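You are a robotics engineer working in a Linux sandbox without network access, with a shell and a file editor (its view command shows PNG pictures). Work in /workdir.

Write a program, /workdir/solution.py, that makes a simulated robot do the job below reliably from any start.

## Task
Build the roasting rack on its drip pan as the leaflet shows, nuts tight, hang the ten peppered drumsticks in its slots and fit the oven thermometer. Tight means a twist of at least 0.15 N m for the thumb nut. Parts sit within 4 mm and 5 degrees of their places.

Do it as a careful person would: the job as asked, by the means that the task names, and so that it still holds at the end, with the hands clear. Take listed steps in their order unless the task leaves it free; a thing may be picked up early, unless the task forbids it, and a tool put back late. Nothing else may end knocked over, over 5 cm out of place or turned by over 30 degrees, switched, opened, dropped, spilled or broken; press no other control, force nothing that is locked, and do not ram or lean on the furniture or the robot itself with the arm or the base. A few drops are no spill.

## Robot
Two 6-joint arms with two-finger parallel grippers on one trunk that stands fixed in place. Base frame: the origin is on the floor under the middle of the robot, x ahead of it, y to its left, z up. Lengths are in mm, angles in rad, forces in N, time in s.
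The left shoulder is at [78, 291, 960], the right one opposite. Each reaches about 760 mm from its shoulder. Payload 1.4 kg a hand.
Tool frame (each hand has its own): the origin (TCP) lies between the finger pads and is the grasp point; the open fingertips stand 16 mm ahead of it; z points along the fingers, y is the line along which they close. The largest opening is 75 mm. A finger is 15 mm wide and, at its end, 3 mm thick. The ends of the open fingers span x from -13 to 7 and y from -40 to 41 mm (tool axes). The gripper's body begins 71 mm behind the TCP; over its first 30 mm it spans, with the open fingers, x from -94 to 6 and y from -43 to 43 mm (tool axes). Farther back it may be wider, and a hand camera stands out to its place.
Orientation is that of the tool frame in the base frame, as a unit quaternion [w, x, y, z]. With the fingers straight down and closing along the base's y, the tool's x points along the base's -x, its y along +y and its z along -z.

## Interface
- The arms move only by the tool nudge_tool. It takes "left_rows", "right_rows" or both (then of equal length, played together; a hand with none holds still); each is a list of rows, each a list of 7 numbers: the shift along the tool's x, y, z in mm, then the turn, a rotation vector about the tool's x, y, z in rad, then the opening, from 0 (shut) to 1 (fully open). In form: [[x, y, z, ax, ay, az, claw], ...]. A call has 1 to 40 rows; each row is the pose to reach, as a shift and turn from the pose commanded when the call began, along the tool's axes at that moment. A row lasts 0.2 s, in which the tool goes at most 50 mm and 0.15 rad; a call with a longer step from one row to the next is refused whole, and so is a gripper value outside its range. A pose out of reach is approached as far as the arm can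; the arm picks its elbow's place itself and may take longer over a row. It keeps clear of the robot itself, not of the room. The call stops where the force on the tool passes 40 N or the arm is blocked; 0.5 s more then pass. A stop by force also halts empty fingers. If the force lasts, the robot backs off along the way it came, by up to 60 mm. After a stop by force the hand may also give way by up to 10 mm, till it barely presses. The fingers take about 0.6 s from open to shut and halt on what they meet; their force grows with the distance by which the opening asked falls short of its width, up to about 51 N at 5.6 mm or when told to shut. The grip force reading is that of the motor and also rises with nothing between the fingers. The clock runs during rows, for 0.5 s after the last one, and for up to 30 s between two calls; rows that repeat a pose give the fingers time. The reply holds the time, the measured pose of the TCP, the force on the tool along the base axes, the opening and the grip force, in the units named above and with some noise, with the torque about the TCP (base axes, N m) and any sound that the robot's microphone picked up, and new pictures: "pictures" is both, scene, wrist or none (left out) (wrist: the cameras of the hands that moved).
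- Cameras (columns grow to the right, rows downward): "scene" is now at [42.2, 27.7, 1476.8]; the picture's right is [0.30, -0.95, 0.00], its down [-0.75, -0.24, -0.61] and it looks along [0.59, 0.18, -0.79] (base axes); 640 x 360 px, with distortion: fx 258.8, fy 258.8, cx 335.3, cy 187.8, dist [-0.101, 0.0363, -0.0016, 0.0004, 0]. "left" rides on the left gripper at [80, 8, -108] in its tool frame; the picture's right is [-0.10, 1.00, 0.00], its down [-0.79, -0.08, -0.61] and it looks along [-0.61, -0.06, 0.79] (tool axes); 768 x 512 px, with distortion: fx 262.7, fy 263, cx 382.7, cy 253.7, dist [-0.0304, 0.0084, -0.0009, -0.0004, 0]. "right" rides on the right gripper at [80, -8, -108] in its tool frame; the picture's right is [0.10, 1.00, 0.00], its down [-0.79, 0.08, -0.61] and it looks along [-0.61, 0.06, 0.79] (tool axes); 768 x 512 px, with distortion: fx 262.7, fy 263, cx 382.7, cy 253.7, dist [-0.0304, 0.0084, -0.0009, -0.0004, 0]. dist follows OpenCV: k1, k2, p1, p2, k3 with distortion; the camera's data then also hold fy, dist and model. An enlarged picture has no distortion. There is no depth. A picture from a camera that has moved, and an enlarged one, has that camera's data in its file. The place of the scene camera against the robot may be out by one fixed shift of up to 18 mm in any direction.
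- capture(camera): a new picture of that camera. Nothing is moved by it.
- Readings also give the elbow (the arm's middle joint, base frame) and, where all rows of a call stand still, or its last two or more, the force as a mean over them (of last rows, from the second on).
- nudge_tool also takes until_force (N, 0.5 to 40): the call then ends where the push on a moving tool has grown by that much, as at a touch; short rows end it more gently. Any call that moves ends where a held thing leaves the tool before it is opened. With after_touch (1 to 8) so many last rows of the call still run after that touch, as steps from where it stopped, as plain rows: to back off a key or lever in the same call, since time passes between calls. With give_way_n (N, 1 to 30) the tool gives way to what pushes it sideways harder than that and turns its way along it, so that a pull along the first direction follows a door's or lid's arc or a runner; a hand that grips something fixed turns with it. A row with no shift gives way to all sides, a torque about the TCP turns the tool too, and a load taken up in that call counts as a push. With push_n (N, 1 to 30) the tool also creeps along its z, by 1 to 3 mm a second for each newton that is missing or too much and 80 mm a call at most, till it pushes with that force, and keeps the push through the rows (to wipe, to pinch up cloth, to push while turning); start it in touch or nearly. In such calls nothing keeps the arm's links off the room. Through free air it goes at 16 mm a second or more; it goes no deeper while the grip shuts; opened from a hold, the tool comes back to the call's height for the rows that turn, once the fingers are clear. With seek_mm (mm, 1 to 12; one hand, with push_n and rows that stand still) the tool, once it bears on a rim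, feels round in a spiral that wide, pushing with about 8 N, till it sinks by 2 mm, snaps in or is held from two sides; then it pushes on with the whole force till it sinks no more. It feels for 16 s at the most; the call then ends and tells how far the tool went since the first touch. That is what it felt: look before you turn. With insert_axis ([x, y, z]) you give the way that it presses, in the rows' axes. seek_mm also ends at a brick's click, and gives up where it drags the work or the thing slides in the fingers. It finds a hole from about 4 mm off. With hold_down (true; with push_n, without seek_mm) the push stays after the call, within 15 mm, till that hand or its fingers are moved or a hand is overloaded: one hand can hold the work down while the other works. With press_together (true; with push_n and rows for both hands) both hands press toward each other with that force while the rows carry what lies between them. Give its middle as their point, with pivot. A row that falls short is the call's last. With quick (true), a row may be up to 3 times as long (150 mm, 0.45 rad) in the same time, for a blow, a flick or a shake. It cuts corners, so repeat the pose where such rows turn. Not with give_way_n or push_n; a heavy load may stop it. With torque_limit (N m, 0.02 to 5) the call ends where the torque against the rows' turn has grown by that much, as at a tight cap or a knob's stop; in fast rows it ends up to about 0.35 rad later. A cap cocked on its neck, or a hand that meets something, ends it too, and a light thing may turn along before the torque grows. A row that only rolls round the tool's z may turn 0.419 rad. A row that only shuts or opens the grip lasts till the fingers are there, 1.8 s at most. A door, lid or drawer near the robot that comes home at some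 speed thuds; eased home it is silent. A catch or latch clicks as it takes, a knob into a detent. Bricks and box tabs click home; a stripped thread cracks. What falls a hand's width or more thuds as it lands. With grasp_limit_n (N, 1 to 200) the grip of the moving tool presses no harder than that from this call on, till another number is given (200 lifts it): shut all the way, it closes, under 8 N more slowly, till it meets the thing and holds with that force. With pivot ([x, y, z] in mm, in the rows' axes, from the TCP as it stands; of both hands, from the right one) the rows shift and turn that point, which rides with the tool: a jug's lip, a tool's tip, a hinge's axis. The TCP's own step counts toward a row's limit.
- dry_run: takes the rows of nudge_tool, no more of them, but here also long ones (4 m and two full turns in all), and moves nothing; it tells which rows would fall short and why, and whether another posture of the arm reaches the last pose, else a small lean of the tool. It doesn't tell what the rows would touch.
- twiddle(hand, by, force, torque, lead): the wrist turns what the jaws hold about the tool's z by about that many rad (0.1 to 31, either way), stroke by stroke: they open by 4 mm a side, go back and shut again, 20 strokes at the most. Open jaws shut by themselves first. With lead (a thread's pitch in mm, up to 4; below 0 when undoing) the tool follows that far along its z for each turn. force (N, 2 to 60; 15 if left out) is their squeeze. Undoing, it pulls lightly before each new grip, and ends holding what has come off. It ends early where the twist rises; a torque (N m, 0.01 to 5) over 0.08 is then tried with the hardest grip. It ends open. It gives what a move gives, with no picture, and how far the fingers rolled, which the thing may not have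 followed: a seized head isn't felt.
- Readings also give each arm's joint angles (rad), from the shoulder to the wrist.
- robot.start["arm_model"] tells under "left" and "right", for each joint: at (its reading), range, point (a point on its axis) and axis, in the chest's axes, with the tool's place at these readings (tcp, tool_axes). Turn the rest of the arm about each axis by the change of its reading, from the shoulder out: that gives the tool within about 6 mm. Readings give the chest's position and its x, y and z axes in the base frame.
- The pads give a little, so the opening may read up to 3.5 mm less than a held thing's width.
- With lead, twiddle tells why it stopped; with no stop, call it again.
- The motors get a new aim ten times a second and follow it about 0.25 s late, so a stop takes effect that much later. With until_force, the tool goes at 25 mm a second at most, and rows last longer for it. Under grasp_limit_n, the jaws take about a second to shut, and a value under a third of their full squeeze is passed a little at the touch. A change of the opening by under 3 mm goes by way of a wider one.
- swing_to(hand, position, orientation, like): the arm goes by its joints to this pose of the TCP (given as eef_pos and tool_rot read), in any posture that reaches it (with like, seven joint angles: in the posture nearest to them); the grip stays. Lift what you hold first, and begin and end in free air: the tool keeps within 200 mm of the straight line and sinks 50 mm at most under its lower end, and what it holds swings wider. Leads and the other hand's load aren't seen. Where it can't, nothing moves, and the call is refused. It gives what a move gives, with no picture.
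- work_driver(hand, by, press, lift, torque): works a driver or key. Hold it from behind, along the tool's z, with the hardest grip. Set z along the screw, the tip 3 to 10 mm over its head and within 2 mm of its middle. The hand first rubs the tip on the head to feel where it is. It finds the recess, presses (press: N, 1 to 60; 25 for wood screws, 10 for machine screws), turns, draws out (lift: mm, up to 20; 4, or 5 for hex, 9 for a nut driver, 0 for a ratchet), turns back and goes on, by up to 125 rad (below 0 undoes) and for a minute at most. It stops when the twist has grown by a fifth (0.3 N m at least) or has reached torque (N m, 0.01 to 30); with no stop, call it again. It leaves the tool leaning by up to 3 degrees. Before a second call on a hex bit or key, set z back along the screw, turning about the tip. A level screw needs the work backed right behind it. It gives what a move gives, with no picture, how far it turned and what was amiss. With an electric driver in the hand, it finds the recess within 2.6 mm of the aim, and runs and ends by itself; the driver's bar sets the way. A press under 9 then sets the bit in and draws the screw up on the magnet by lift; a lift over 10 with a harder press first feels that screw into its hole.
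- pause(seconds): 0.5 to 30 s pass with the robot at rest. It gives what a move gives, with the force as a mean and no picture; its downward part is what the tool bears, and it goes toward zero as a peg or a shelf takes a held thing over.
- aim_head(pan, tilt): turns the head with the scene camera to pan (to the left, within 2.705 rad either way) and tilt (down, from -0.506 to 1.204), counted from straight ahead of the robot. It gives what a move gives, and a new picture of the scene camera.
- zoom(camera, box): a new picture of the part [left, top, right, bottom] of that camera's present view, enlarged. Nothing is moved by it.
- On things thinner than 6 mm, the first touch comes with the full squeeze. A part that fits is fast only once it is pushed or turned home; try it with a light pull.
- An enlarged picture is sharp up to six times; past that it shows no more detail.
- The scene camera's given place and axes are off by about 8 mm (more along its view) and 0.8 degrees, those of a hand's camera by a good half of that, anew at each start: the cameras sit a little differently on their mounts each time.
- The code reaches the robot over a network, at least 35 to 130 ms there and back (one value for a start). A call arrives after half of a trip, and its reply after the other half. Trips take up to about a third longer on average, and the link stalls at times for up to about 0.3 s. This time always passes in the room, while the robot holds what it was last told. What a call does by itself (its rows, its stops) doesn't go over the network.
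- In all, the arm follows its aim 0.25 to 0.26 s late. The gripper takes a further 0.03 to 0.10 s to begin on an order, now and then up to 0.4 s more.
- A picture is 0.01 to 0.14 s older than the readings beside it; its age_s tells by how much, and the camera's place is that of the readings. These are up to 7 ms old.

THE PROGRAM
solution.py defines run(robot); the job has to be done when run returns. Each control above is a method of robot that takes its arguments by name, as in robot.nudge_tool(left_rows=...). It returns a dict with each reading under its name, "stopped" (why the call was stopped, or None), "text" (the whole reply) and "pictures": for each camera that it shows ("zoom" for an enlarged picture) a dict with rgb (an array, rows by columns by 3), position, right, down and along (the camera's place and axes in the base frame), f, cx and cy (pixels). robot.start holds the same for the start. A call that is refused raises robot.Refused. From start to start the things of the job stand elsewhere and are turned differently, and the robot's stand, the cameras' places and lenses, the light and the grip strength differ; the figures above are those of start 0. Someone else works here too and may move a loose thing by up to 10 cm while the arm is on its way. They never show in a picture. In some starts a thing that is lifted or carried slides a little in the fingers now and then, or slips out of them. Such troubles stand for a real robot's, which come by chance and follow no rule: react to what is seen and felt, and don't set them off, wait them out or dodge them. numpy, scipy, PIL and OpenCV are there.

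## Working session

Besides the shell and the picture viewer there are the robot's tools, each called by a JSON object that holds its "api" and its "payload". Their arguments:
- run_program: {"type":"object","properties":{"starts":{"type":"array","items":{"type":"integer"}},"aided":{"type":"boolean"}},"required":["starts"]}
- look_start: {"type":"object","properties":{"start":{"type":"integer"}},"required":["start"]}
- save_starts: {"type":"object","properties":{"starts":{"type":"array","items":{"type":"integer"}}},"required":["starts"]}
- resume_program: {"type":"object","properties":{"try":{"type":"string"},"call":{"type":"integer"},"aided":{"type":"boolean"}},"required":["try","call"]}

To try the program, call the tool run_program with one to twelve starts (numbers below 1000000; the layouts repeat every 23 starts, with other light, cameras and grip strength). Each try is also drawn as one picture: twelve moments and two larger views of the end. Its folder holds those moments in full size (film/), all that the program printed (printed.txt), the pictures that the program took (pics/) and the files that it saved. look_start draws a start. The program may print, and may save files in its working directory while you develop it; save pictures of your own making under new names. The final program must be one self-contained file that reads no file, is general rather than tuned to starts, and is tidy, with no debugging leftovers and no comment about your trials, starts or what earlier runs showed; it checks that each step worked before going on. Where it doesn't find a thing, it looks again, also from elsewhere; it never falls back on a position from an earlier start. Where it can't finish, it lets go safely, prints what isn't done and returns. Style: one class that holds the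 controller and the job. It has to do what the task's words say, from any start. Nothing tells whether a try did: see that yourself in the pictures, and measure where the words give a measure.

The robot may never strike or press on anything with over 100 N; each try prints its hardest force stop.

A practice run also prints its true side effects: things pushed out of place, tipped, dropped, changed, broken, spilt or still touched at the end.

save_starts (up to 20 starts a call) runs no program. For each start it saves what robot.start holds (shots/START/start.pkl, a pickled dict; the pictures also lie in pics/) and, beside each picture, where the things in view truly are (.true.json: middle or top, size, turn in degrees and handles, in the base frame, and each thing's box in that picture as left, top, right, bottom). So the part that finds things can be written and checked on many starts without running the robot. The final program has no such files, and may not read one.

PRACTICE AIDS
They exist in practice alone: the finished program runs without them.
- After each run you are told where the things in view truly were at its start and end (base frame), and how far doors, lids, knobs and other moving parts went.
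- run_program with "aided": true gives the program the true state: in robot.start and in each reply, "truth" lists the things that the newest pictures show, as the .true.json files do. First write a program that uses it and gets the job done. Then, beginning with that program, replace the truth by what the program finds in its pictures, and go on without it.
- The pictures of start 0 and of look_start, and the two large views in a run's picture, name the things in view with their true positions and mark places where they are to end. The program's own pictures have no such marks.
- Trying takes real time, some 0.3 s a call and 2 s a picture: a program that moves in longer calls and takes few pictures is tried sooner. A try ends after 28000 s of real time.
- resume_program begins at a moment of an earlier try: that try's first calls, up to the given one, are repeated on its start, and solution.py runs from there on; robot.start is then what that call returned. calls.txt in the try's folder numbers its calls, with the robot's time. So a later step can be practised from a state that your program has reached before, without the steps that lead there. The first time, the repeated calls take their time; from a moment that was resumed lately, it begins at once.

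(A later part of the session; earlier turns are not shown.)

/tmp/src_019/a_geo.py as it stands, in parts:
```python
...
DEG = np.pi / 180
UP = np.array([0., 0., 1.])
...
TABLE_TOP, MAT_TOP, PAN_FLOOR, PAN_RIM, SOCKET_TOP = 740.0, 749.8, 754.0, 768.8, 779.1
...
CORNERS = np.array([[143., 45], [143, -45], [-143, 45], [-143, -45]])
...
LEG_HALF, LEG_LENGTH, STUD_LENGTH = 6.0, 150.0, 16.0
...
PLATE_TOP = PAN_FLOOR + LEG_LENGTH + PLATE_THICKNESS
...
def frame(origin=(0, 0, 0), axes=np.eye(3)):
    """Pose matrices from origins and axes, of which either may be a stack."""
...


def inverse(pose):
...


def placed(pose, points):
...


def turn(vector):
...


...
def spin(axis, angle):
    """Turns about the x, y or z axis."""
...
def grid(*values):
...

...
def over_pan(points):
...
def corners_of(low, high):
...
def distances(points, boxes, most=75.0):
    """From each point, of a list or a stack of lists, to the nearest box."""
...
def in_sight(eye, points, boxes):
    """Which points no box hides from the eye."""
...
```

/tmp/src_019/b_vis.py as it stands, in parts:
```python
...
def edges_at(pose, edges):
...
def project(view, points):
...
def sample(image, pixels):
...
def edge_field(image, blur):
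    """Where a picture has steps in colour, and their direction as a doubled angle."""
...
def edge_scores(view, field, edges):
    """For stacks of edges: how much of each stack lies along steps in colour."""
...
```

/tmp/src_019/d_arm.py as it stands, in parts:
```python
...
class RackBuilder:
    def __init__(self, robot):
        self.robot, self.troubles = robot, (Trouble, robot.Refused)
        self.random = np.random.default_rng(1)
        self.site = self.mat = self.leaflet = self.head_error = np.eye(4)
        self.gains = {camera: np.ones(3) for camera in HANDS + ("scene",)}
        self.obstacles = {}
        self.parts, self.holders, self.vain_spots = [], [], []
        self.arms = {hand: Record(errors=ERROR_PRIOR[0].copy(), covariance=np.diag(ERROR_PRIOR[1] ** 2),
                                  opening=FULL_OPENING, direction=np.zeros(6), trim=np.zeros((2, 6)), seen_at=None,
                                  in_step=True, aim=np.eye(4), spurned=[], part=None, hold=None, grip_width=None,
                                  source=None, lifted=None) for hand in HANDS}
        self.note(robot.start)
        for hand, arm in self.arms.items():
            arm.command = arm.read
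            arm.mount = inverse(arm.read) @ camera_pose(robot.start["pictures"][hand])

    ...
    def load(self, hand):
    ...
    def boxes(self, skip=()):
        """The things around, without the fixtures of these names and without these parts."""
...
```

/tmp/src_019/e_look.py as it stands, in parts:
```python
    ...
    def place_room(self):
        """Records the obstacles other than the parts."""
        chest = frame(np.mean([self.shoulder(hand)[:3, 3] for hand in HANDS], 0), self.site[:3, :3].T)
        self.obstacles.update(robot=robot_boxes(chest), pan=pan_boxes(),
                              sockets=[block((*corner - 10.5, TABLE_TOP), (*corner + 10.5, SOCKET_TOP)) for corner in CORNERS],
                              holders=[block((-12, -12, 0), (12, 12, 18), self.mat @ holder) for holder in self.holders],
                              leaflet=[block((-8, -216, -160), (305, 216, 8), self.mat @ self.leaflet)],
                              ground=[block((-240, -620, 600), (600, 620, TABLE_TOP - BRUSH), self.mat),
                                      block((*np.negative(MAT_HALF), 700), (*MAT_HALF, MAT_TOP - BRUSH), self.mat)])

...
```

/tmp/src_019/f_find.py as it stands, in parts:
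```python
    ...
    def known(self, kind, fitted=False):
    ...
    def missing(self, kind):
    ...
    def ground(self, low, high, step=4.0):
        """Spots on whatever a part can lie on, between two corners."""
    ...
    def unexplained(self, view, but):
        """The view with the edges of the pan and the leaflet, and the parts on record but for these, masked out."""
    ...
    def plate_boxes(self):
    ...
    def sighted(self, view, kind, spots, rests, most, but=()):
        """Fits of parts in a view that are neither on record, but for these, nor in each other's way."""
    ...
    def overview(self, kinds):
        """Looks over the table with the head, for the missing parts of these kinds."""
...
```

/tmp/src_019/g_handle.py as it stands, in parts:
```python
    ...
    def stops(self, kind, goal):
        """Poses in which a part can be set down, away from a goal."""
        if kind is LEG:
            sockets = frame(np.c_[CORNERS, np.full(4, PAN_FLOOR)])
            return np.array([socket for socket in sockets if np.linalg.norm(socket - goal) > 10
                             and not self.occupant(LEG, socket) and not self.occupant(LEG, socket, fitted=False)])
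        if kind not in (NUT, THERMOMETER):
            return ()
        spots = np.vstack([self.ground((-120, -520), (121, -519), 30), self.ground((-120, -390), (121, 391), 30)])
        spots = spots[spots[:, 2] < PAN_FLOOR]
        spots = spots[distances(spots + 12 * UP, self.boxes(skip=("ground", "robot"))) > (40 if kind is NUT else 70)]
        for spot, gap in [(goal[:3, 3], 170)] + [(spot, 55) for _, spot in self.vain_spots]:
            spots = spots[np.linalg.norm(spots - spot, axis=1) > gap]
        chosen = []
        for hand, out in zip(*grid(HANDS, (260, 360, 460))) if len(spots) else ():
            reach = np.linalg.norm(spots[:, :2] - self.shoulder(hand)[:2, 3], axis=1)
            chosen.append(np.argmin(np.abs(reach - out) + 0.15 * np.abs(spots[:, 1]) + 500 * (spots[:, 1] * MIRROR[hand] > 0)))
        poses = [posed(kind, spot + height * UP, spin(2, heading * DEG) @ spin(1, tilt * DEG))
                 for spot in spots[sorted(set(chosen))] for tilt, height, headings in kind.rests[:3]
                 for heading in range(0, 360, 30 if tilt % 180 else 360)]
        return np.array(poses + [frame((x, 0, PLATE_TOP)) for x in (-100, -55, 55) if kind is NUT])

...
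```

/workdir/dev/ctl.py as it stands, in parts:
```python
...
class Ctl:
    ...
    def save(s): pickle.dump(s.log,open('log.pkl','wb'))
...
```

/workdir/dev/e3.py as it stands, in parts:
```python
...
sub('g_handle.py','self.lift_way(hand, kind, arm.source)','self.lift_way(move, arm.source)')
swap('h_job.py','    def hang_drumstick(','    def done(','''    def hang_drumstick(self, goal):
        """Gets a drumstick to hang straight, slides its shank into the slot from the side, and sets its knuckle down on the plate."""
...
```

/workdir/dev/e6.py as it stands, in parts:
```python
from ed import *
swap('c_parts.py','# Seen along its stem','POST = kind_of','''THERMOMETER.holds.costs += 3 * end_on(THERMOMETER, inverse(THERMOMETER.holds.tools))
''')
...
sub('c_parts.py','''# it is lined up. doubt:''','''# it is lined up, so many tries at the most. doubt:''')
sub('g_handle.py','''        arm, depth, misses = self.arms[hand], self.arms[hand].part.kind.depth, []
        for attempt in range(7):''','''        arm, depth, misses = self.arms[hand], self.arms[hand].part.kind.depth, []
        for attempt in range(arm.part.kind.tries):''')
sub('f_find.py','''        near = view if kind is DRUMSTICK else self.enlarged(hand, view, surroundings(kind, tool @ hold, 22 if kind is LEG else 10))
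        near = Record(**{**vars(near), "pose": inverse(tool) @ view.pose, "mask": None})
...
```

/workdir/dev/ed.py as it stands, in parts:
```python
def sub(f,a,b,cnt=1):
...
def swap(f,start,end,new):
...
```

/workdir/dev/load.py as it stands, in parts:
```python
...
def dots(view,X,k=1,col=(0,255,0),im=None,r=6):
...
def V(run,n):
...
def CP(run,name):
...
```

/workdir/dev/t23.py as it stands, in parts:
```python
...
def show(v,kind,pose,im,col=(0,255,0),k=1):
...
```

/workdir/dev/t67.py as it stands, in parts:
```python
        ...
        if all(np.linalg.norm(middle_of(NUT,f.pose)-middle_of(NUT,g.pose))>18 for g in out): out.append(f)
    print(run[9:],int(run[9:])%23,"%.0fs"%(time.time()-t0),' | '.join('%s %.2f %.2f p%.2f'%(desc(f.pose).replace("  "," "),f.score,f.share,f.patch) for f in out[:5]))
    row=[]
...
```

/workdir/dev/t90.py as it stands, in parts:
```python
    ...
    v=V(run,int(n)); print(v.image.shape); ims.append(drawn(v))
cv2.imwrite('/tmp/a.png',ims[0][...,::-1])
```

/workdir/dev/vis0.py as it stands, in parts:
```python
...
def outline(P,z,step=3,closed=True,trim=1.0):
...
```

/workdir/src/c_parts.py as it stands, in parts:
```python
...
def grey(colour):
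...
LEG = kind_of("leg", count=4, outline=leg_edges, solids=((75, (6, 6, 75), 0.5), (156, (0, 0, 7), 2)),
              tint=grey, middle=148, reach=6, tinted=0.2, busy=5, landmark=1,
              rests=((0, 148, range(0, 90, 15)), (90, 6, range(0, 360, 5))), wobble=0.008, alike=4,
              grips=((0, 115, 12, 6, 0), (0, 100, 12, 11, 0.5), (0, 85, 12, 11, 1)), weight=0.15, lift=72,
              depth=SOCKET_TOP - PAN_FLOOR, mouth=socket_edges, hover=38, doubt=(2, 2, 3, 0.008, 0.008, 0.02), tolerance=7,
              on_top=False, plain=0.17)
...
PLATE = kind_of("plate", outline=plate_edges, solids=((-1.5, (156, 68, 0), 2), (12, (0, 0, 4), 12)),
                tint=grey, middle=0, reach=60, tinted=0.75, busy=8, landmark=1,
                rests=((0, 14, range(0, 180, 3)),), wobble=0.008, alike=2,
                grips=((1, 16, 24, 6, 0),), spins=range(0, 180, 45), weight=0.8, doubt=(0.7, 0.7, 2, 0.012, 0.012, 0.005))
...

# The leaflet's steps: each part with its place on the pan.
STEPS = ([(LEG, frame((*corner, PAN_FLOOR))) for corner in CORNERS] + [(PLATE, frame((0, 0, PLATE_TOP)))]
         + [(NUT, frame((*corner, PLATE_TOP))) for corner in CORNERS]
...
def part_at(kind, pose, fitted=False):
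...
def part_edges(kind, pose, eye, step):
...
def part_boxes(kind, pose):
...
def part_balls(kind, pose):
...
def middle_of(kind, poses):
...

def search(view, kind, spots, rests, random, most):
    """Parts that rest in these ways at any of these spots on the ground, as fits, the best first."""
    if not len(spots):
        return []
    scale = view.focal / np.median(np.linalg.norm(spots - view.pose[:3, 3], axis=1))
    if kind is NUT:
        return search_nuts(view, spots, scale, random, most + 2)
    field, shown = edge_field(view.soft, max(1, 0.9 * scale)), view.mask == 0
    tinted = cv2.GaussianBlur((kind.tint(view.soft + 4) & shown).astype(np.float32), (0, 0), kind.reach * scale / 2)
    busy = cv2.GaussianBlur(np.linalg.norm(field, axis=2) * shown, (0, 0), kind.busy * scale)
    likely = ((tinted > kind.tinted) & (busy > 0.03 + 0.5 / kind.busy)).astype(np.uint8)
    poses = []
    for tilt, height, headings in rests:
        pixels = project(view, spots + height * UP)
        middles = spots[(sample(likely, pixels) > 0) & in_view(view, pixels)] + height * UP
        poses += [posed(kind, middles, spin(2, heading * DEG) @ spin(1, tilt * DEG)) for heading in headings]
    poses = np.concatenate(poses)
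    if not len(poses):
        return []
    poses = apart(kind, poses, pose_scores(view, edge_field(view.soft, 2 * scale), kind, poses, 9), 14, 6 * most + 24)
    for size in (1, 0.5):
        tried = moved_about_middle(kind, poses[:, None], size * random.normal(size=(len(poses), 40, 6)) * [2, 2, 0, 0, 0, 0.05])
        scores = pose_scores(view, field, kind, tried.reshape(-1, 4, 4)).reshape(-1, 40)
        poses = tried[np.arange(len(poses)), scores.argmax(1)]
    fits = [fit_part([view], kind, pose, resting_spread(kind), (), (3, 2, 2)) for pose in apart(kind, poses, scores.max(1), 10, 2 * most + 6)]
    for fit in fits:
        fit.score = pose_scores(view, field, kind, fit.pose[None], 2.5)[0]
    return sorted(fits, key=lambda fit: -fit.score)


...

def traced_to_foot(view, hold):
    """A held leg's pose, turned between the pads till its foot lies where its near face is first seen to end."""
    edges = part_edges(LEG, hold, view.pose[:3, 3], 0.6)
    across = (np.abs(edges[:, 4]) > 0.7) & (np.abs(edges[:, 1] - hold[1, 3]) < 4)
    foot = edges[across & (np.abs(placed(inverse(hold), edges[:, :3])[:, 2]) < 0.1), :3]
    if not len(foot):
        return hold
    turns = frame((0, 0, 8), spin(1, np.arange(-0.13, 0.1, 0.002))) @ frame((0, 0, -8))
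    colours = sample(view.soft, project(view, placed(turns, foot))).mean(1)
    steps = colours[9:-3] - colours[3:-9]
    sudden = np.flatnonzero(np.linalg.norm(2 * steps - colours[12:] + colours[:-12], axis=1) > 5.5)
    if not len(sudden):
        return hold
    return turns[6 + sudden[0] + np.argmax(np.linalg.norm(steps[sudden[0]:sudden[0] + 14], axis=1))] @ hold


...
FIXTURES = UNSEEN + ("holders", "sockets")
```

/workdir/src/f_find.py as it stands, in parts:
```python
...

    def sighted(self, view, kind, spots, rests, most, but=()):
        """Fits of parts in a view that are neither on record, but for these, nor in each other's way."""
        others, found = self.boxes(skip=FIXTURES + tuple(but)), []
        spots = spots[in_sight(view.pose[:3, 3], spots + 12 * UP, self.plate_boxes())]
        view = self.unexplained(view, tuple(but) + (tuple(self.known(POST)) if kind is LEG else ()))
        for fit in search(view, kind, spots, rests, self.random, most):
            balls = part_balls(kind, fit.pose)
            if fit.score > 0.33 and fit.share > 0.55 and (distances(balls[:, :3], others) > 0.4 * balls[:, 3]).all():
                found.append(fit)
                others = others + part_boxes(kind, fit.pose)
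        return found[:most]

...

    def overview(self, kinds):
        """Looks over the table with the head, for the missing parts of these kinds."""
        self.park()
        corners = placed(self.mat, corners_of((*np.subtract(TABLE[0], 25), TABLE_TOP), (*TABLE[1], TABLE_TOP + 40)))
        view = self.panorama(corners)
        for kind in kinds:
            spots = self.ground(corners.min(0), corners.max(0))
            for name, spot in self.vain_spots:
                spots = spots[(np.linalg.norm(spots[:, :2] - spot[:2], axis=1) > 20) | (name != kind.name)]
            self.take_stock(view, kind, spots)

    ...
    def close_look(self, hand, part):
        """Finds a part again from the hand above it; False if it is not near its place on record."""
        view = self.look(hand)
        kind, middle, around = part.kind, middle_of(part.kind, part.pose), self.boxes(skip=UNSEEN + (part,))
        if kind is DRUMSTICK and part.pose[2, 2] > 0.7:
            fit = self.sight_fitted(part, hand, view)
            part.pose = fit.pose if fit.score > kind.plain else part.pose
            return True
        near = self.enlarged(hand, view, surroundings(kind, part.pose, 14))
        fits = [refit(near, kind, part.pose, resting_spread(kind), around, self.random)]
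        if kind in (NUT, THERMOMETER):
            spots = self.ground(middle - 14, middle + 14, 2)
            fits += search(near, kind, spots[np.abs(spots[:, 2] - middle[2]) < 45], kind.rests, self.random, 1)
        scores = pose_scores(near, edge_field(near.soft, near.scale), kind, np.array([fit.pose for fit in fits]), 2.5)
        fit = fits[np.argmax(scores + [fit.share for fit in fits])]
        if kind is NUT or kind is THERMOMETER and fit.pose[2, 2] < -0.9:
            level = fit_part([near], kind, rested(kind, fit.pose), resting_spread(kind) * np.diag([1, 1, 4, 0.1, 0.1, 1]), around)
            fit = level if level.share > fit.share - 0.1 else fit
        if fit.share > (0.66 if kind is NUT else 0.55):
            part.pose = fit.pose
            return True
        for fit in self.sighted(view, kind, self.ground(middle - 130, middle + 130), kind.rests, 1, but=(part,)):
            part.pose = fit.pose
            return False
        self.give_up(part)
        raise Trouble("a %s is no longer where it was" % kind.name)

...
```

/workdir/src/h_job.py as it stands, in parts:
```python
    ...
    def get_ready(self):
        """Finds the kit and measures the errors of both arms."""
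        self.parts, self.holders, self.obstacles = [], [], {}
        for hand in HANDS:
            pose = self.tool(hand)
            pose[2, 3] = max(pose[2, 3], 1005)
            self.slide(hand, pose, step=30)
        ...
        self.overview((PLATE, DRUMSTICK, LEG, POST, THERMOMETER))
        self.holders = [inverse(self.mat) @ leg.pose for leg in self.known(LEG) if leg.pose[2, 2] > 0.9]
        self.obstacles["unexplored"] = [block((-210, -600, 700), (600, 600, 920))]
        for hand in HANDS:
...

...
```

```bash
cd /workdir/dev; cp -r ../src /tmp/src_020; cat > e1.py <<'E'
from ed import *
sub('a_geo.py','''# The leaflet's''','''# The leaflet's''') if False else None
sub('c_parts.py','''# The leaflet's steps: each part with its place on the pan.
STEPS = ([(LEG, frame((*corner, PAN_FLOOR))) for corner in CORNERS] + [(PLATE, frame((0, 0, PLATE_TOP)))]''',
'''# Where a leg can stand: in the holders moulded on the mat, and in the pan's sockets.
HOLDERS, SOCKETS = frame(np.array(grid((-35, 30), (-335, -400), [MAT_TOP])).T), frame(np.c_[CORNERS, np.full(4, PAN_FLOOR)])
# The leaflet's steps: each part with its place on the pan.
STEPS = ([(LEG, socket) for socket in SOCKETS] + [(PLATE, frame((0, 0, PLATE_TOP)))]''')
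sub('c_parts.py','''def traced_to_foot(''','''def standing_leg(view, stand):
    """The pose of a leg that stands, or leans, at a stand; None if its grey top does not show. Its sides mirror what is around."""
    edges = LEG.outline(placed(inverse(stand), [view.pose[:3, 3]])[0], 1.5)
    poses = stand @ frame(axes=turn(np.array(grid(*[np.arange(-0.12, 0.121, 0.004)] * 2, [0])).T))
    tops = placed(poses, np.array(grid((-4, 0, 4), (-4, 0, 4), [LEG_LENGTH])).T)
    scores = edge_scores(view, edge_field(view.soft, 1), edges_at(poses, edges[edges[:, 2] > LEG_LENGTH - 1]))
    scores *= grey(sample(view.soft, project(view, tops)) + 4).mean(1)
    return poses[scores.argmax()] if scores.max() > 0.21 else None


def lying_leg(view, pose):
    """A lying leg's pose, with the stud at the end where it shows; None unless it is grey all along and, but for the pan, not beside."""
    along = placed(pose, np.linspace(8, LEG_LENGTH - 8, 16)[:, None] * UP) + 5 * UP
    flanks = (along[:, None] + np.array([[-18], [18]]) * np.cross(UP, pose[:3, 2])).reshape(-1, 3)
    inside, beside = (grey(sample(view.soft, project(view, each)) + 4) for each in (along, flanks))
    if inside.mean() < 0.75 or (beside & ~over_pan(flanks)).mean() > 0.3:
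        return None
    shifts = frame(np.array(grid(np.arange(-1, 1.1), np.arange(-2, 2.1), np.arange(-3, 3.1))).T)
    both, scores = [pose, pose @ frame(LEG_LENGTH * UP, spin(0, np.pi))], []
    for each in both:
        edges = LEG.outline(placed(inverse(each), [view.pose[:3, 3]])[0], 1.5)
        scores.append(edge_scores(view, edge_field(view.soft, 1), edges_at(each @ shifts, edges[edges[:, 2] > LEG_LENGTH + 1])).max())
    return both[np.argmax(scores)]


def traced_to_foot(''')
sub('c_parts.py','''              tint=grey, middle=148, reach=6, tinted=0.2, busy=5, landmark=1,
              rests=((0, 148, range(0, 90, 15)), (90, 6, range(0, 360, 5))), wobble=0.008, alike=4,''',
'''              tint=grey, middle=148, reach=6, tinted=0.2, busy=5, landmark=1,
              rests=((90, 6, range(0, 360, 5)),), wobble=0.008, alike=4,''')
swap('f_find.py','    def sighted(','    def overview(','''    def sighted(self, view, kind, spots, most, but=()):
        """Poses of parts in a view that are neither on record, but for these, nor in each other's way."""
        others, found = self.boxes(skip=FIXTURES + tuple(but)), []
        spots = spots[in_sight(view.pose[:3, 3], spots + 12 * UP, self.plate_boxes())]

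        def candidates():
            if kind is LEG:
                yield from (standing_leg(view, stand) for stand in (*self.mat @ HOLDERS, *SOCKETS))
            rest = self.unexplained(view, but)
            for fit in search(rest, kind, spots, self.random, most):
                if fit.score > 0.33 and fit.share > 0.55:
                    yield lying_leg(rest, fit.pose) if kind is LEG else fit.pose

        for pose in candidates():
            balls = None if pose is None else part_balls(kind, pose)
            if pose is not None and (distances(balls[:, :3], others) > 0.4 * balls[:, 3]).all():
                found, others = found + [pose], others + part_boxes(kind, pose)
                if len(found) == most:
                    break
        return found

    def take_stock(self, view, kind, spots):
        """Puts the missing parts of a kind that a view shows on record."""
        if self.missing(kind):
            self.parts += [part_at(kind, pose) for pose in self.sighted(view, kind, spots, self.missing(kind))]

''')
sub('f_find.py','''search(near, kind, spots[np.abs(spots[:, 2] - middle[2]) < 45], kind.rests, self.random, 1)''','''search(near, kind, spots[np.abs(spots[:, 2] - middle[2]) < 45], self.random, 1)''')
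sub('f_find.py','''        for fit in self.sighted(view, kind, self.ground(middle - 130, middle + 130), kind.rests, 1, but=(part,)):
            part.pose = fit.pose
            return False''','''        for pose in self.sighted(view, kind, self.ground(middle - 130, middle + 130), 1, but=(part,)):
            part.pose = pose
            return False''')
sub('c_parts.py','''def search(view, kind, spots, rests, random, most):
    """Parts that rest in these ways at any of these spots on the ground, as fits, the best first."""''','''def search(view, kind, spots, random, most):
    """Parts that rest at any of these spots on the ground, as fits, the best first."""''')
sub('c_parts.py','for tilt, height, headings in rests:','for tilt, height, headings in kind.rests:')
sub('e_look.py','for holder in self.holders]','for holder in HOLDERS]')
sub('d_arm.py','self.parts, self.holders, self.vain_spots = [], [], []','self.parts, self.vain_spots = [], []')
sub('h_job.py','self.parts, self.holders, self.obstacles = [], [], {}','self.parts, self.obstacles = [], {}')
sub('h_job.py','''        self.holders = [inverse(self.mat) @ leg.pose for leg in self.known(LEG) if leg.pose[2, 2] > 0.9]
''','')
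sub('g_handle.py','''            sockets = frame(np.c_[CORNERS, np.full(4, PAN_FLOOR)])
            return np.array([socket for socket in sockets if''','''            return np.array([socket for socket in SOCKETS if''')
E
python e1.py; cat > t95.py <<'E'
from load import *
P=pickle.load(open('/tmp/panos.pkl','rb'))
b=CP('020_start63','plate'); b.mat=np.eye(4)
def desc(p): return '%s t%d y%d'%(middle_of(LEG,p).round().astype(int),np.arccos(np.clip(p[2,2],-1,1))/DEG,np.arctan2(p[1,2],p[0,2])/DEG)
for run,n,tag,w in P:
    if tag=='nut' and n%3: continue
    if len(sys.argv)>1 and tag!=sys.argv[1]: continue
    v=V(run,n); b.parts=[part_at(globals()[k.upper()],p) for k,p in v.parts if k!='leg' or tag!='' and over_pan(p[:3,3])]
    t=time.time()
    if tag=='':
        r=[standing_leg(v,h) for h in (*HOLDERS,*SOCKETS)]; r=[p for p in r if p is not None]
    else:
        r=b.sighted(v,LEG,b.ground((-235,-615),(350,520)),4)
    print(run,n,tag,len(r),' '.join(desc(p) for p in r),'%.1fs'%(time.time()-t),flush=True)
E
export OMP_NUM_THREADS=1; (timeout 550 python t95.py leg > /tmp/o1.txt 2>&1 &) ; timeout 550 python t95.py '' 2>&1 | cut -c1-200; sleep 100; cat /tmp/o1.txt | cut -c1-220
```

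```text
017_start23 17  4 [ -34 -335  898] t0 y0 [ -34 -400  898] t0 y0 [  31 -335  898] t0 y0 [  31 -400  898] t0 y0 1.4s
017_start24 14  4 [ -35 -335  898] t0 y-45 [ -35 -401  898] t0 y-89 [  30 -335  898] t0 y-45 [  29 -400  898] t0 y-179 1.4s
017_start27 14  4 [ -34 -336  898] t0 y-63 [ -34 -401  898] t0 y-63 [  31 -336  898] t0 y-63 [  30 -401  898] t0 y-89 1.5s
017_start28 17  5 [ -35 -335  898] t0 y-45 [ -35 -400  898] t0 y-45 [  30 -336  898] t0 y-89 [  30 -401  898] t0 y-89 [135 -60 901] t6 y-118 1.7s
017_start30 17  4 [ -35 -334  898] t0 y89 [ -34 -399  898] t0 y44 [  30 -334  898] t0 y89 [  30 -399  898] t0 y89 1.9s
017_start31 14  4 [ -34 -335  898] t0 y0 [ -34 -400  898] t0 y0 [  31 -335  898] t0 y0 [  31 -400  898] t0 y0 1.3s
017_start32 14  4 [ -36 -335  898] t0 y-179 [ -36 -400  898] t0 y-179 [  29 -335  898] t0 y-179 [  29 -400  898] t0 y-179 1.5s
017_start33 17  4 [ -35 -336  898] t0 y-89 [ -35 -401  898] t0 y-89 [  30 -336  898] t0 y-89 [  30 -401  898] t0 y-89 1.7s
017_start35 17  4 [ -36 -334  898] t0 y135 [ -36 -400  898] t0 y-179 [  29 -335  898] t0 y-179 [  29 -400  898] t0 y-179 1.6s
017_start39 17  4 [ -35 -335  898] t0 y-45 [ -34 -401  898] t0 y-45 [  31 -335  898] t0 y0 [  31 -400  898] t0 y0 1.6s
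017_start40 14  4 [ -36 -336  898] t0 y-134 [ -36 -401  898] t0 y-134 [  29 -336  898] t0 y-134 [  29 -401  898] t0 y-134 1.3s
017_start41 17  5 [ -36 -336  898] t0 y-116 [ -36 -401  898] t0 y-134 [  29 -336  898] t0 y-116 [  29 -401  898] t0 y-153 [129 -50 901] t5 y-158 1.7s
018_start20 13  5 [ -34 -335  898] t0 y0 [ -34 -400  898] t0 y0 [  31 -335  898] t0 y0 [  31 -400  898] t0 y0 [129 -42 901] t5 y167 1.6s
018_start21 13  4 [ -34 -335  898] t0 y0 [ -34 -400  898] t0 y0 [  31 -335  898] t0 y0 [  31 -400  898] t0 y0 1.7s
018_start22 19  4 [ -34 -334  898] t0 y63 [ -34 -399  898] t0 y44 [  31 -334  898] t0 y63 [  31 -399  898] t0 y26 2.4s
018_start48 19  4 [ -33 -334  898] t0 y33 [ -33 -399  898] t0 y33 [  32 -334  898] t0 y33 [  32 -399  898] t0 y33 1.9s
018_start49 19  4 [ -33 -335  898] t0 y0 [ -33 -401  898] t0 y-18 [  32 -335  898] t0 y0 [  31 -400  898] t0 y0 1.8s
018_start52 19  4 [ -35 -334  898] t0 y89 [ -35 -399  898] t0 y89 [  30 -334  898] t0 y89 [  30 -399  898] t0 y89 2.1s
018_start54 13  4 [ -34 -335  898] t0 y0 [ -34 -400  898] t0 y0 [  31 -334  898] t0 y26 [  31 -399  898] t0 y44 1.6s
018_start57 19  4 [ -34 -334  898] t0 y44 [ -34 -400  898] t0 y0 [  31 -335  898] t0 y0 [  31 -400  898] t0 y0 2.0s
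018_start59 13  4 [ -34 -334  898] t0 y26 [ -34 -399  898] t0 y26 [  31 -334  898] t0 y26 [  31 -399  898] t0 y44 1.3s
018_start60 19  4 [ -34 -334  898] t0 y26 [ -34 -399  898] t0 y26 [  32 -334  898] t0 y18 [  32 -400  898] t0 y0 1.6s
018_start61 16  5 [ -34 -334  898] t0 y44 [ -34 -400  898] t0 y0 [  31 -334  898] t0 y44 [  31 -400  898] t0 y0 [135 -53 902] t4 y-134 1.6s
018_start65 13  4 [ -33 -334  898] t0 y18 [ -33 -400  898] t0 y0 [  32 -335  898] t0 y0 [  31 -399  898] t0 y26 1.0s
020_start46 16  4 [ -35 -336  898] t0 y-89 [ -35 -401  898] t0 y-89 [  30 -336  898] t0 y-89 [  29 -400  898] t0 y-179 1.1s
020_start50 13  4 [ -33 -334  898] t0 y33 [ -34 -399  898] t0 y44 [  31 -334  898] t0 y44 [  31 -399  898] t0 y44 1.0s
020_start51 16  5 [ -34 -335  898] t0 y0 [ -35 -399  898] t0 y89 [  31 -335  898] t0 y0 [  30 -399  898] t0 y89 [135 -57 901] t5 y-123 1.3s
020_start53 16  4 [ -34 -334  898] t0 y44 [ -34 -398  898] t0 y71 [  31 -334  898] t0 y44 [  31 -399  898] t0 y63 1.8s
020_start55 13  4 [ -34 -334  898] t0 y63 [ -35 -399  898] t0 y89 [  31 -334  898] t0 y63 [  30 -399  898] t0 y89 1.0s
020_start56 16  4 [ -34 -334  898] t0 y44 [ -34 -399  898] t0 y44 [  31 -335  898] t0 y0 [  31 -400  898] t0 y0 1.2s
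020_start58 16  4 [ -34 -334  898] t0 y26 [ -34 -400  898] t0 y0 [  31 -335  898] t0 y0 [  31 -400  898] t0 y0 1.5s
020_start62 13  4 [ -34 -334  898] t0 y44 [ -34 -399  898] t0 y44 [  31 -334  898] t0 y26 [  31 -399  898] t0 y44 1.2s
020_start63 19  4 [ -33 -335  898] t0 y0 [ -33 -400  898] t0 y0 [  32 -335  898] t0 y0 [  31 -400  898] t0 y0 1.5s
020_start64 13  4 [ -34 -334  898] t0 y44 [ -35 -399  898] t0 y89 [  30 -334  898] t0 y89 [  29 -399  898] t0 y135 1.2s
020_start77 19  4 [ -34 -335  898] t0 y0 [ -34 -400  898] t0 y0 [  31 -335  898] t0 y0 [  31 -400  898] t0 y0 1.9s
020_start88 19  5 [ -34 -334  898] t0 y44 [ -34 -400  898] t0 y0 [  31 -335  898] t0 y0 [  31 -400  898] t0 y0 [128 -50 901] t6 y-160 1.6s
017_start27 184 leg 1 [  12 -386  896] t8 y142 3.7s
017_start41 76 leg 4 [ -23 -353  896] t8 y-55 [ -36 -401  898] t0 y-134 [  28 -336  898] t0 y-146 [  28 -402  898] t1 y-143 0.8s
020_start51 257 leg 2 [ -34 -335  898] t0 y0 [  13 -340  897] t6 y-162 3.6s
020_start51 298 leg 1 [  13 -340  897] t6 y-164 3.9s
020_start51 321 leg 1 [  18 -317  896] t8 y123 3.8s
020_start51 352 leg 1 [  48 -317  896] t9 y44 3.9s
020_start51 391 leg 1 [  38 -353  897] t7 y-64 3.1s
020_start51 441 leg 1 [  48 -336  897] t6 y-1 4.9s
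020_start56 237 leg 1 [ -33 -399  898] t0 y18 3.9s
020_start56 250 leg 1 [ -34 -399  898] t0 y26 3.8s
020_start56 263 leg 1 [ -34 -399  898] t0 y26 4.0s
020_start56 276 leg 1 [ -33 -399  898] t0 y18 2.8s
020_start56 308 leg 1 [ -33 -399  898] t0 y18 2.6s
020_start56 327 leg 1 [ -33 -399  898] t0 y18 3.5s
020_start56 403 leg 2 [ -34 -334  898] t0 y44 [ -36 -418  897] t6 y-93 3.3s
020_start56 449 leg 1 [ -36 -418  897] t6 y-91 4.0s
020_start56 496 leg 1 [ -51 -382  896] t9 y131 3.0s
020_start56 560 leg 1 [ -51 -382  896] t9 y131 3.7s
020_start56 583 leg 1 [ -51 -382  896] t9 y131 3.7s
020_start56 612 leg 1 [ -51 -382  896] t9 y131 3.2s
020_start56 647 leg 1 [ -52 -382  896] t9 y133 3.1s
020_start56 724 leg 1 [ -52 -382  896] t9 y133 2.9s
020_start56 747 leg 1 [ -51 -382  896] t9 y131 3.5s
020_start58 53 leg 4 [ -34 -334  898] t0 y26 [ -34 -400  898] t0 y0 [  31 -334  898] t0 y26 [  31 -400  898] t0 y0 0.8s
020_start58 110 leg 4 [ -52 -317  896] t9 y134 [  48 -335  897] t6 y0 [  48 -397  897] t6 y9 [-234 -384  756] t89 y163 6.0s
020_start58 136 leg 2 [  48 -335  897] t6 y0 [  47 -399  897] t6 y3 5.9s
020_start58 155 leg 4 [ -17 -317  896] t9 y44 [  48 -335  897] t6 y0 [  47 -399  897] t6 y3 [-234 -383  756] t89 y162 6.2s
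020_start58 179 leg 4 [ -17 -317  896] t9 y44 [  48 -336  897] t6 y-1 [  47 -399  897] t6 y4 [-234 -383  756] t89 y162 4.6s
020_start58 198 leg 4 [ -17 -317  896] t9 y44 [  48 -335  897] t6 y0 [  47 -399  897] t6 y4 [-234 -383  756] t89 y162 5.2s
020_start58 211 leg 4 [ -17 -317  896] t9 y44 [  48 -335  897] t6 y0 [  47 -399  897] t6 y1 [-234 -383  756] t89 y162 5.6s
020_start77 59 leg 4 [ -34 -335  898] t0 y0 [ -34 -400  898] t0 y0 [  31 -335  898] t0 y0 [  31 -399  898] t0 y26 0.9s
020_start77 121 leg 3 [ -34 -335  898] t0 y0 [ -34 -400  898] t0 y0 [  31 -400  898] t0 y0 3.8s
020_start77 202 leg 2 [ -35 -335  898] t0 y-45 [  31 -400  898] t0 y0 3.5s
020_start77 241 leg 2 [ -35 -335  898] t0 y-45 [  45 -385  896] t8 y46 3.9s
```

```bash
cd /workdir/dev; cat > t93.py <<'E'
from load import *
ims=[]
for run,n in [('020_start56',237),('020_start56',496),('020_start77',241),('017_start27',184),('020_start51',321),('017_start41',76)]:
    v=V(run,n); px=project(v,corners_of((-80,-450,750),(70,-290,925))); lo=np.maximum(px.min(0),0).astype(int); hi=px.max(0).astype(int)
    im=v.image.copy()
    for h in HOLDERS:
        p=standing_leg(v,h)
        if p is not None: dots(v,part_edges(LEG,p,v.pose[:3,3],6),1,(0,255,0),im,r=4)
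    im=im[lo[1]:hi[1],lo[0]:hi[0]]; im=cv2.resize(im,(600,500),interpolation=cv2.INTER_CUBIC); cv2.putText(im,'%s %d'%(run,n),(10,22),0,0.7,(0,255,0),2); ims.append(im)
from PIL import Image
Image.fromarray(np.vstack([np.hstack(ims[:3]),np.hstack(ims[3:])])).save('/tmp/a.png')
E
python t93.py
```

```text
(no output)
```

View /tmp/a.png

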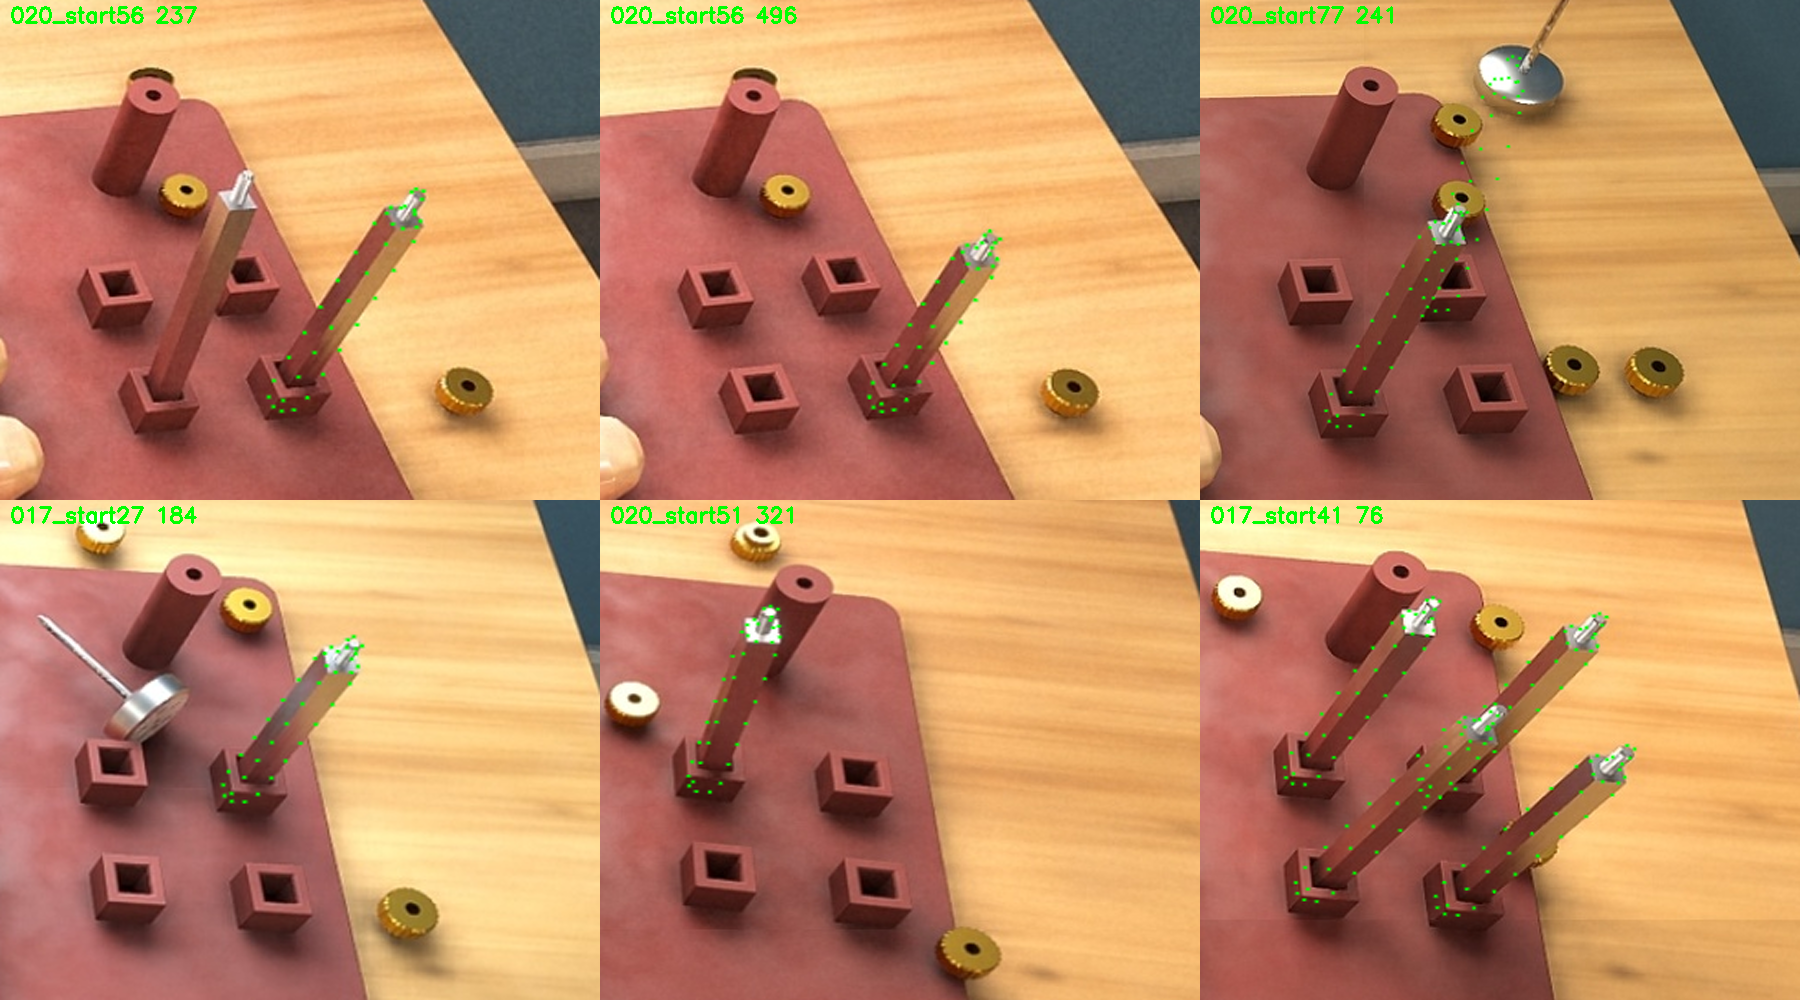

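```bash
cd /workdir/dev; cat > t94.py <<'E'
from load import *
def sl(view, stand, lean):
    edges = LEG.outline(placed(inverse(stand), [view.pose[:3, 3]])[0], 1.5)
    poses = stand @ frame(axes=turn(np.array(grid(*[np.arange(-lean, lean+0.001, 0.004)] * 2, [0])).T))
    tops = placed(poses, np.array(grid((-4, 0, 4), (-4, 0, 4), [LEG_LENGTH])).T)
    poses = poses[grey(sample(view.soft, project(view, tops)) + 4).mean(1) > 0.75]
    if not len(poses): return 0,0,0
    field=edge_field(view.soft, 1)
    top = edge_scores(view, field, edges_at(poses, edges[edges[:, 2] > LEG_LENGTH - 1]))
    side = edge_scores(view, field, edges_at(poses, edges[(edges[:, 2] <= LEG_LENGTH - 1)&(edges[:,2]>35)]))
    k=np.argmax(top+side); return top[k],side[k],np.arccos(poses[k,2,2])/DEG
P=pickle.load(open('/tmp/panos.pkl','rb')); pres=[];ab=[];so=[]
for run,n,tag,w in P:
    if tag=='nut' and n%3: continue
    v=V(run,n); r=[sl(v,h,0.18) for h in HOLDERS]
    if tag=='': pres+=[(round(a+b,2),round(a,2),round(b,2),round(c),run,n) for a,b,c in r]; so+=[(round(a+b,2),round(a,2),round(b,2),run,n) for a,b,c in [sl(v,h,0.02) for h in SOCKETS]]
    elif tag=='nut': ab+=[(round(a+b,2),round(a,2),round(b,2),run,n) for a,b,c in r]
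    else: print(run,n,['%.2f %.2f %d'%a for a in r],['%.2f %.2f'%sl(v,h,0.02)[:2] for h in SOCKETS])
f=lambda L:[tuple(float(x) if not isinstance(x,str) else x for x in l) for l in L]
print('present',f(sorted(pres)[:10]),max(p[3] for p in pres)); print('absent',f(sorted(ab)[::-1][:10])); print('sock absent',f(sorted(so)[::-1][:6]))
E
time python t94.py
```

```text
017_start27 184 ['0.04 -0.05 13', '0.00 0.00 0', '0.00 0.00 0', '0.41 0.60 8'] ['0.42 0.53', '0.36 0.72', '0.52 0.62', '0.05 0.03']
017_start41 76 ['0.35 0.48 9', '0.43 0.54 0', '0.44 0.55 0', '0.43 0.52 1'] ['0.08 -0.23', '0.08 -0.16', '0.11 -0.02', '0.03 0.03']
020_start51 257 ['0.45 0.44 0', '0.00 0.00 0', '0.43 0.56 6', '0.00 0.00 0'] ['0.47 0.67', '0.44 0.65', '0.04 0.01', '0.04 0.03']
020_start51 298 ['0.00 0.00 0', '0.00 0.00 0', '0.46 0.57 6', '0.00 0.00 0'] ['0.46 0.67', '0.44 0.61', '0.57 0.67', '0.03 0.03']
020_start51 321 ['0.00 0.00 0', '0.00 0.00 0', '0.59 0.51 8', '0.00 0.00 0'] ['0.46 0.67', '0.45 0.61', '0.60 0.67', '0.04 0.03']
020_start51 352 ['0.00 0.00 0', '0.00 0.00 0', '0.40 0.48 10', '0.00 0.00 0'] ['0.47 0.67', '0.44 0.61', '0.56 0.69', '0.04 0.03']
020_start51 391 ['0.00 0.00 0', '0.00 0.00 0', '0.34 0.61 7', '0.00 0.00 0'] ['0.48 0.65', '0.43 0.61', '0.58 0.67', '0.04 0.03']
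020_start51 441 ['0.00 0.00 0', '0.00 0.00 0', '0.43 0.50 7', '0.00 0.00 0'] ['0.50 0.60', '0.43 0.72', '0.56 0.67', '0.02 0.04']
020_start56 237 ['0.37 0.52 7', '0.40 0.65 0', '0.00 0.00 0', '0.00 0.00 0'] ['0.42 0.61', '0.41 0.72', '-0.01 0.01', '0.01 0.02']
020_start56 250 ['0.37 0.53 7', '0.42 0.67 0', '0.00 0.00 0', '0.00 0.00 0'] ['0.42 0.64', '0.39 0.73', '-0.00 -0.01', '0.01 0.02']
020_start56 263 ['0.39 0.54 7', '0.42 0.67 0', '0.00 0.00 0', '0.00 0.00 0'] ['0.41 0.64', '0.41 0.72', '-0.00 -0.01', '0.01 0.01']
020_start56 276 ['0.40 0.53 8', '0.43 0.66 0', '0.00 0.00 0', '0.00 0.00 0'] ['0.40 0.58', '0.39 0.76', '-0.00 -0.02', '0.00 0.02']
020_start56 308 ['0.40 0.52 8', '0.41 0.65 0', '0.00 0.00 0', '0.00 0.00 0'] ['0.39 0.61', '0.38 0.75', '0.00 0.01', '0.01 0.04']
020_start56 327 ['0.36 0.51 7', '0.41 0.64 0', '0.00 0.00 0', '0.00 0.00 0'] ['0.43 0.61', '0.40 0.75', '0.02 0.01', '0.01 0.01']
020_start56 403 ['0.40 0.47 0', '0.41 0.47 6', '0.00 0.00 0', '0.00 0.00 0'] ['0.40 0.63', '0.38 0.77', '0.00 0.00', '0.01 0.01']
020_start56 449 ['0.00 0.00 0', '0.38 0.51 6', '0.00 0.00 0', '0.00 0.00 0'] ['0.41 0.62', '0.41 0.78', '0.56 0.71', '0.01 0.01']
020_start56 496 ['0.00 0.00 0', '0.39 0.60 9', '0.00 0.00 0', '0.00 0.00 0'] ['0.42 0.61', '0.40 0.78', '0.54 0.70', '0.00 0.02']
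020_start56 560 ['0.00 0.00 0', '0.39 0.62 9', '0.00 0.00 0', '0.00 0.00 0'] ['0.41 0.61', '0.40 0.77', '0.54 0.71', '0.01 0.01']
020_start56 583 ['0.00 0.00 0', '0.37 0.58 9', '0.00 0.00 0', '0.00 0.00 0'] ['0.42 0.61', '0.39 0.78', '0.54 0.74', '0.01 0.01']
020_start56 612 ['0.00 0.00 0', '0.38 0.61 9', '0.00 0.00 0', '0.00 0.00 0'] ['0.42 0.61', '0.39 0.78', '0.53 0.71', '-0.00 0.02']
020_start56 647 ['0.00 0.00 0', '0.37 0.61 9', '0.00 0.00 0', '0.00 0.00 0'] ['0.42 0.61', '0.39 0.77', '0.54 0.73', '0.00 0.00']
020_start56 724 ['0.00 0.00 0', '0.40 0.62 9', '0.00 0.00 0', '0.00 0.00 0'] ['0.41 0.62', '0.41 0.78', '0.53 0.71', '0.00 0.01']
020_start56 747 ['0.00 0.00 0', '0.40 0.57 9', '0.00 0.00 0', '0.00 0.00 0'] ['0.42 0.63', '0.39 0.77', '0.57 0.71', '0.00 0.01']
020_start58 53 ['0.39 0.43 0', '0.38 0.63 0', '0.37 0.56 0', '0.38 0.60 0'] ['-0.02 -0.15', '0.11 -0.09', '0.00 0.03', '0.06 -0.03']
020_start58 110 ['0.48 0.49 9', '0.00 0.00 0', '0.40 0.61 7', '0.34 0.68 6'] ['0.06 -0.07', '0.02 -0.14', '-0.00 0.02', '0.10 -0.03']
020_start58 136 ['0.42 0.32 13', '0.00 0.00 0', '0.39 0.61 6', '0.32 0.68 6'] ['0.06 -0.06', '0.01 -0.14', '-0.00 0.01', '0.12 -0.03']
020_start58 155 ['0.48 0.38 9', '0.00 0.00 0', '0.37 0.63 7', '0.33 0.69 6'] ['0.06 -0.07', '0.02 -0.14', '0.00 0.02', '0.12 -0.02']
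020_start58 179 ['0.44 0.36 9', '0.00 0.00 0', '0.37 0.63 7', '0.31 0.68 6'] ['0.06 -0.07', '0.02 -0.14', '0.00 0.03', '0.12 -0.02']
020_start58 198 ['0.45 0.36 9', '0.00 0.00 0', '0.37 0.63 7', '0.30 0.69 6'] ['0.06 -0.06', '0.02 -0.14', '-0.00 0.03', '0.12 -0.02']
020_start58 211 ['0.45 0.36 9', '0.00 0.00 0', '0.38 0.62 7', '0.32 0.69 6'] ['0.06 -0.06', '0.02 -0.14', '0.00 0.02', '0.12 -0.02']
020_start77 59 ['0.45 0.41 0', '0.43 0.63 0', '0.42 0.54 0', '0.36 0.55 0'] ['0.03 -0.07', '-0.00 -0.20', '0.00 0.01', '0.01 0.02']
020_start77 121 ['0.46 0.43 0', '0.46 0.62 0', '0.00 0.00 0', '0.35 0.57 0'] ['0.47 0.55', '0.00 -0.21', '0.00 0.02', '0.02 0.06']
020_start77 202 ['0.48 0.46 0', '0.00 0.00 0', '0.00 0.00 0', '0.38 0.57 0'] ['0.46 0.55', '0.44 0.81', '0.00 0.02', '0.01 0.06']
020_start77 241 ['0.50 0.48 0', '0.00 0.00 0', '0.00 0.00 0', '0.22 0.00 10'] ['0.48 0.55', '0.45 0.80', '0.51 0.71', '0.01 0.03']
present [(0.79, 0.46, 0.34, 0.0, '017_start31', 14.0), (0.8, 0.37, 0.43, 0.0, '020_start58', 16.0), (0.8, 0.42, 0.39, 0.0, '018_start54', 13.0), (0.81, 0.29, 0.52, 0.0, '017_start31', 14.0), (0.81, 0.39, 0.42, 0.0, '018_start61', 16.0), (0.81, 0.46, 0.35, 1.0, '018_start48', 19.0), (0.81, 0.46, 0.35, 1.0, '018_start59', 13.0), (0.83, 0.46, 0.36, 0.0, '017_start40', 14.0), (0.84, 0.37, 0.47, 1.0, '018_start59', 13.0), (0.84, 0.43, 0.41, 0.0, '017_start39', 17.0)] 1
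absent [(0.21, 0.09, 0.12, '018_start22', 276.0), (0.07, 0.15, -0.07, '018_start20', 471.0), (0.07, 0.11, -0.04, '018_start22', 276.0), (0.02, 0.07, -0.06, '017_start40', 219.0), (0.02, 0.06, -0.03, '018_start48', 297.0), (0.0, 0.0, 0.0, '020_start88', 246.0), (0.0, 0.0, 0.0, '020_start88', 246.0), (0.0, 0.0, 0.0, '020_start88', 246.0), (0.0, 0.0, 0.0, '020_start88', 246.0), (0.0, 0.0, 0.0, '020_start63', 240.0)]
sock absent [(0.17, 0.18, -0.0, '018_start48', 19.0), (0.12, 0.02, 0.1, '020_start55', 13.0), (0.1, 0.07, 0.03, '017_start28', 17.0), (0.1, 0.02, 0.08, '018_start20', 13.0), (0.09, 0.11, -0.02, '020_start50', 13.0), (0.09, 0.11, -0.02, '017_start41', 17.0)]
real	0m46.904s
user	0m44.759s
sys	0m2.328s
```

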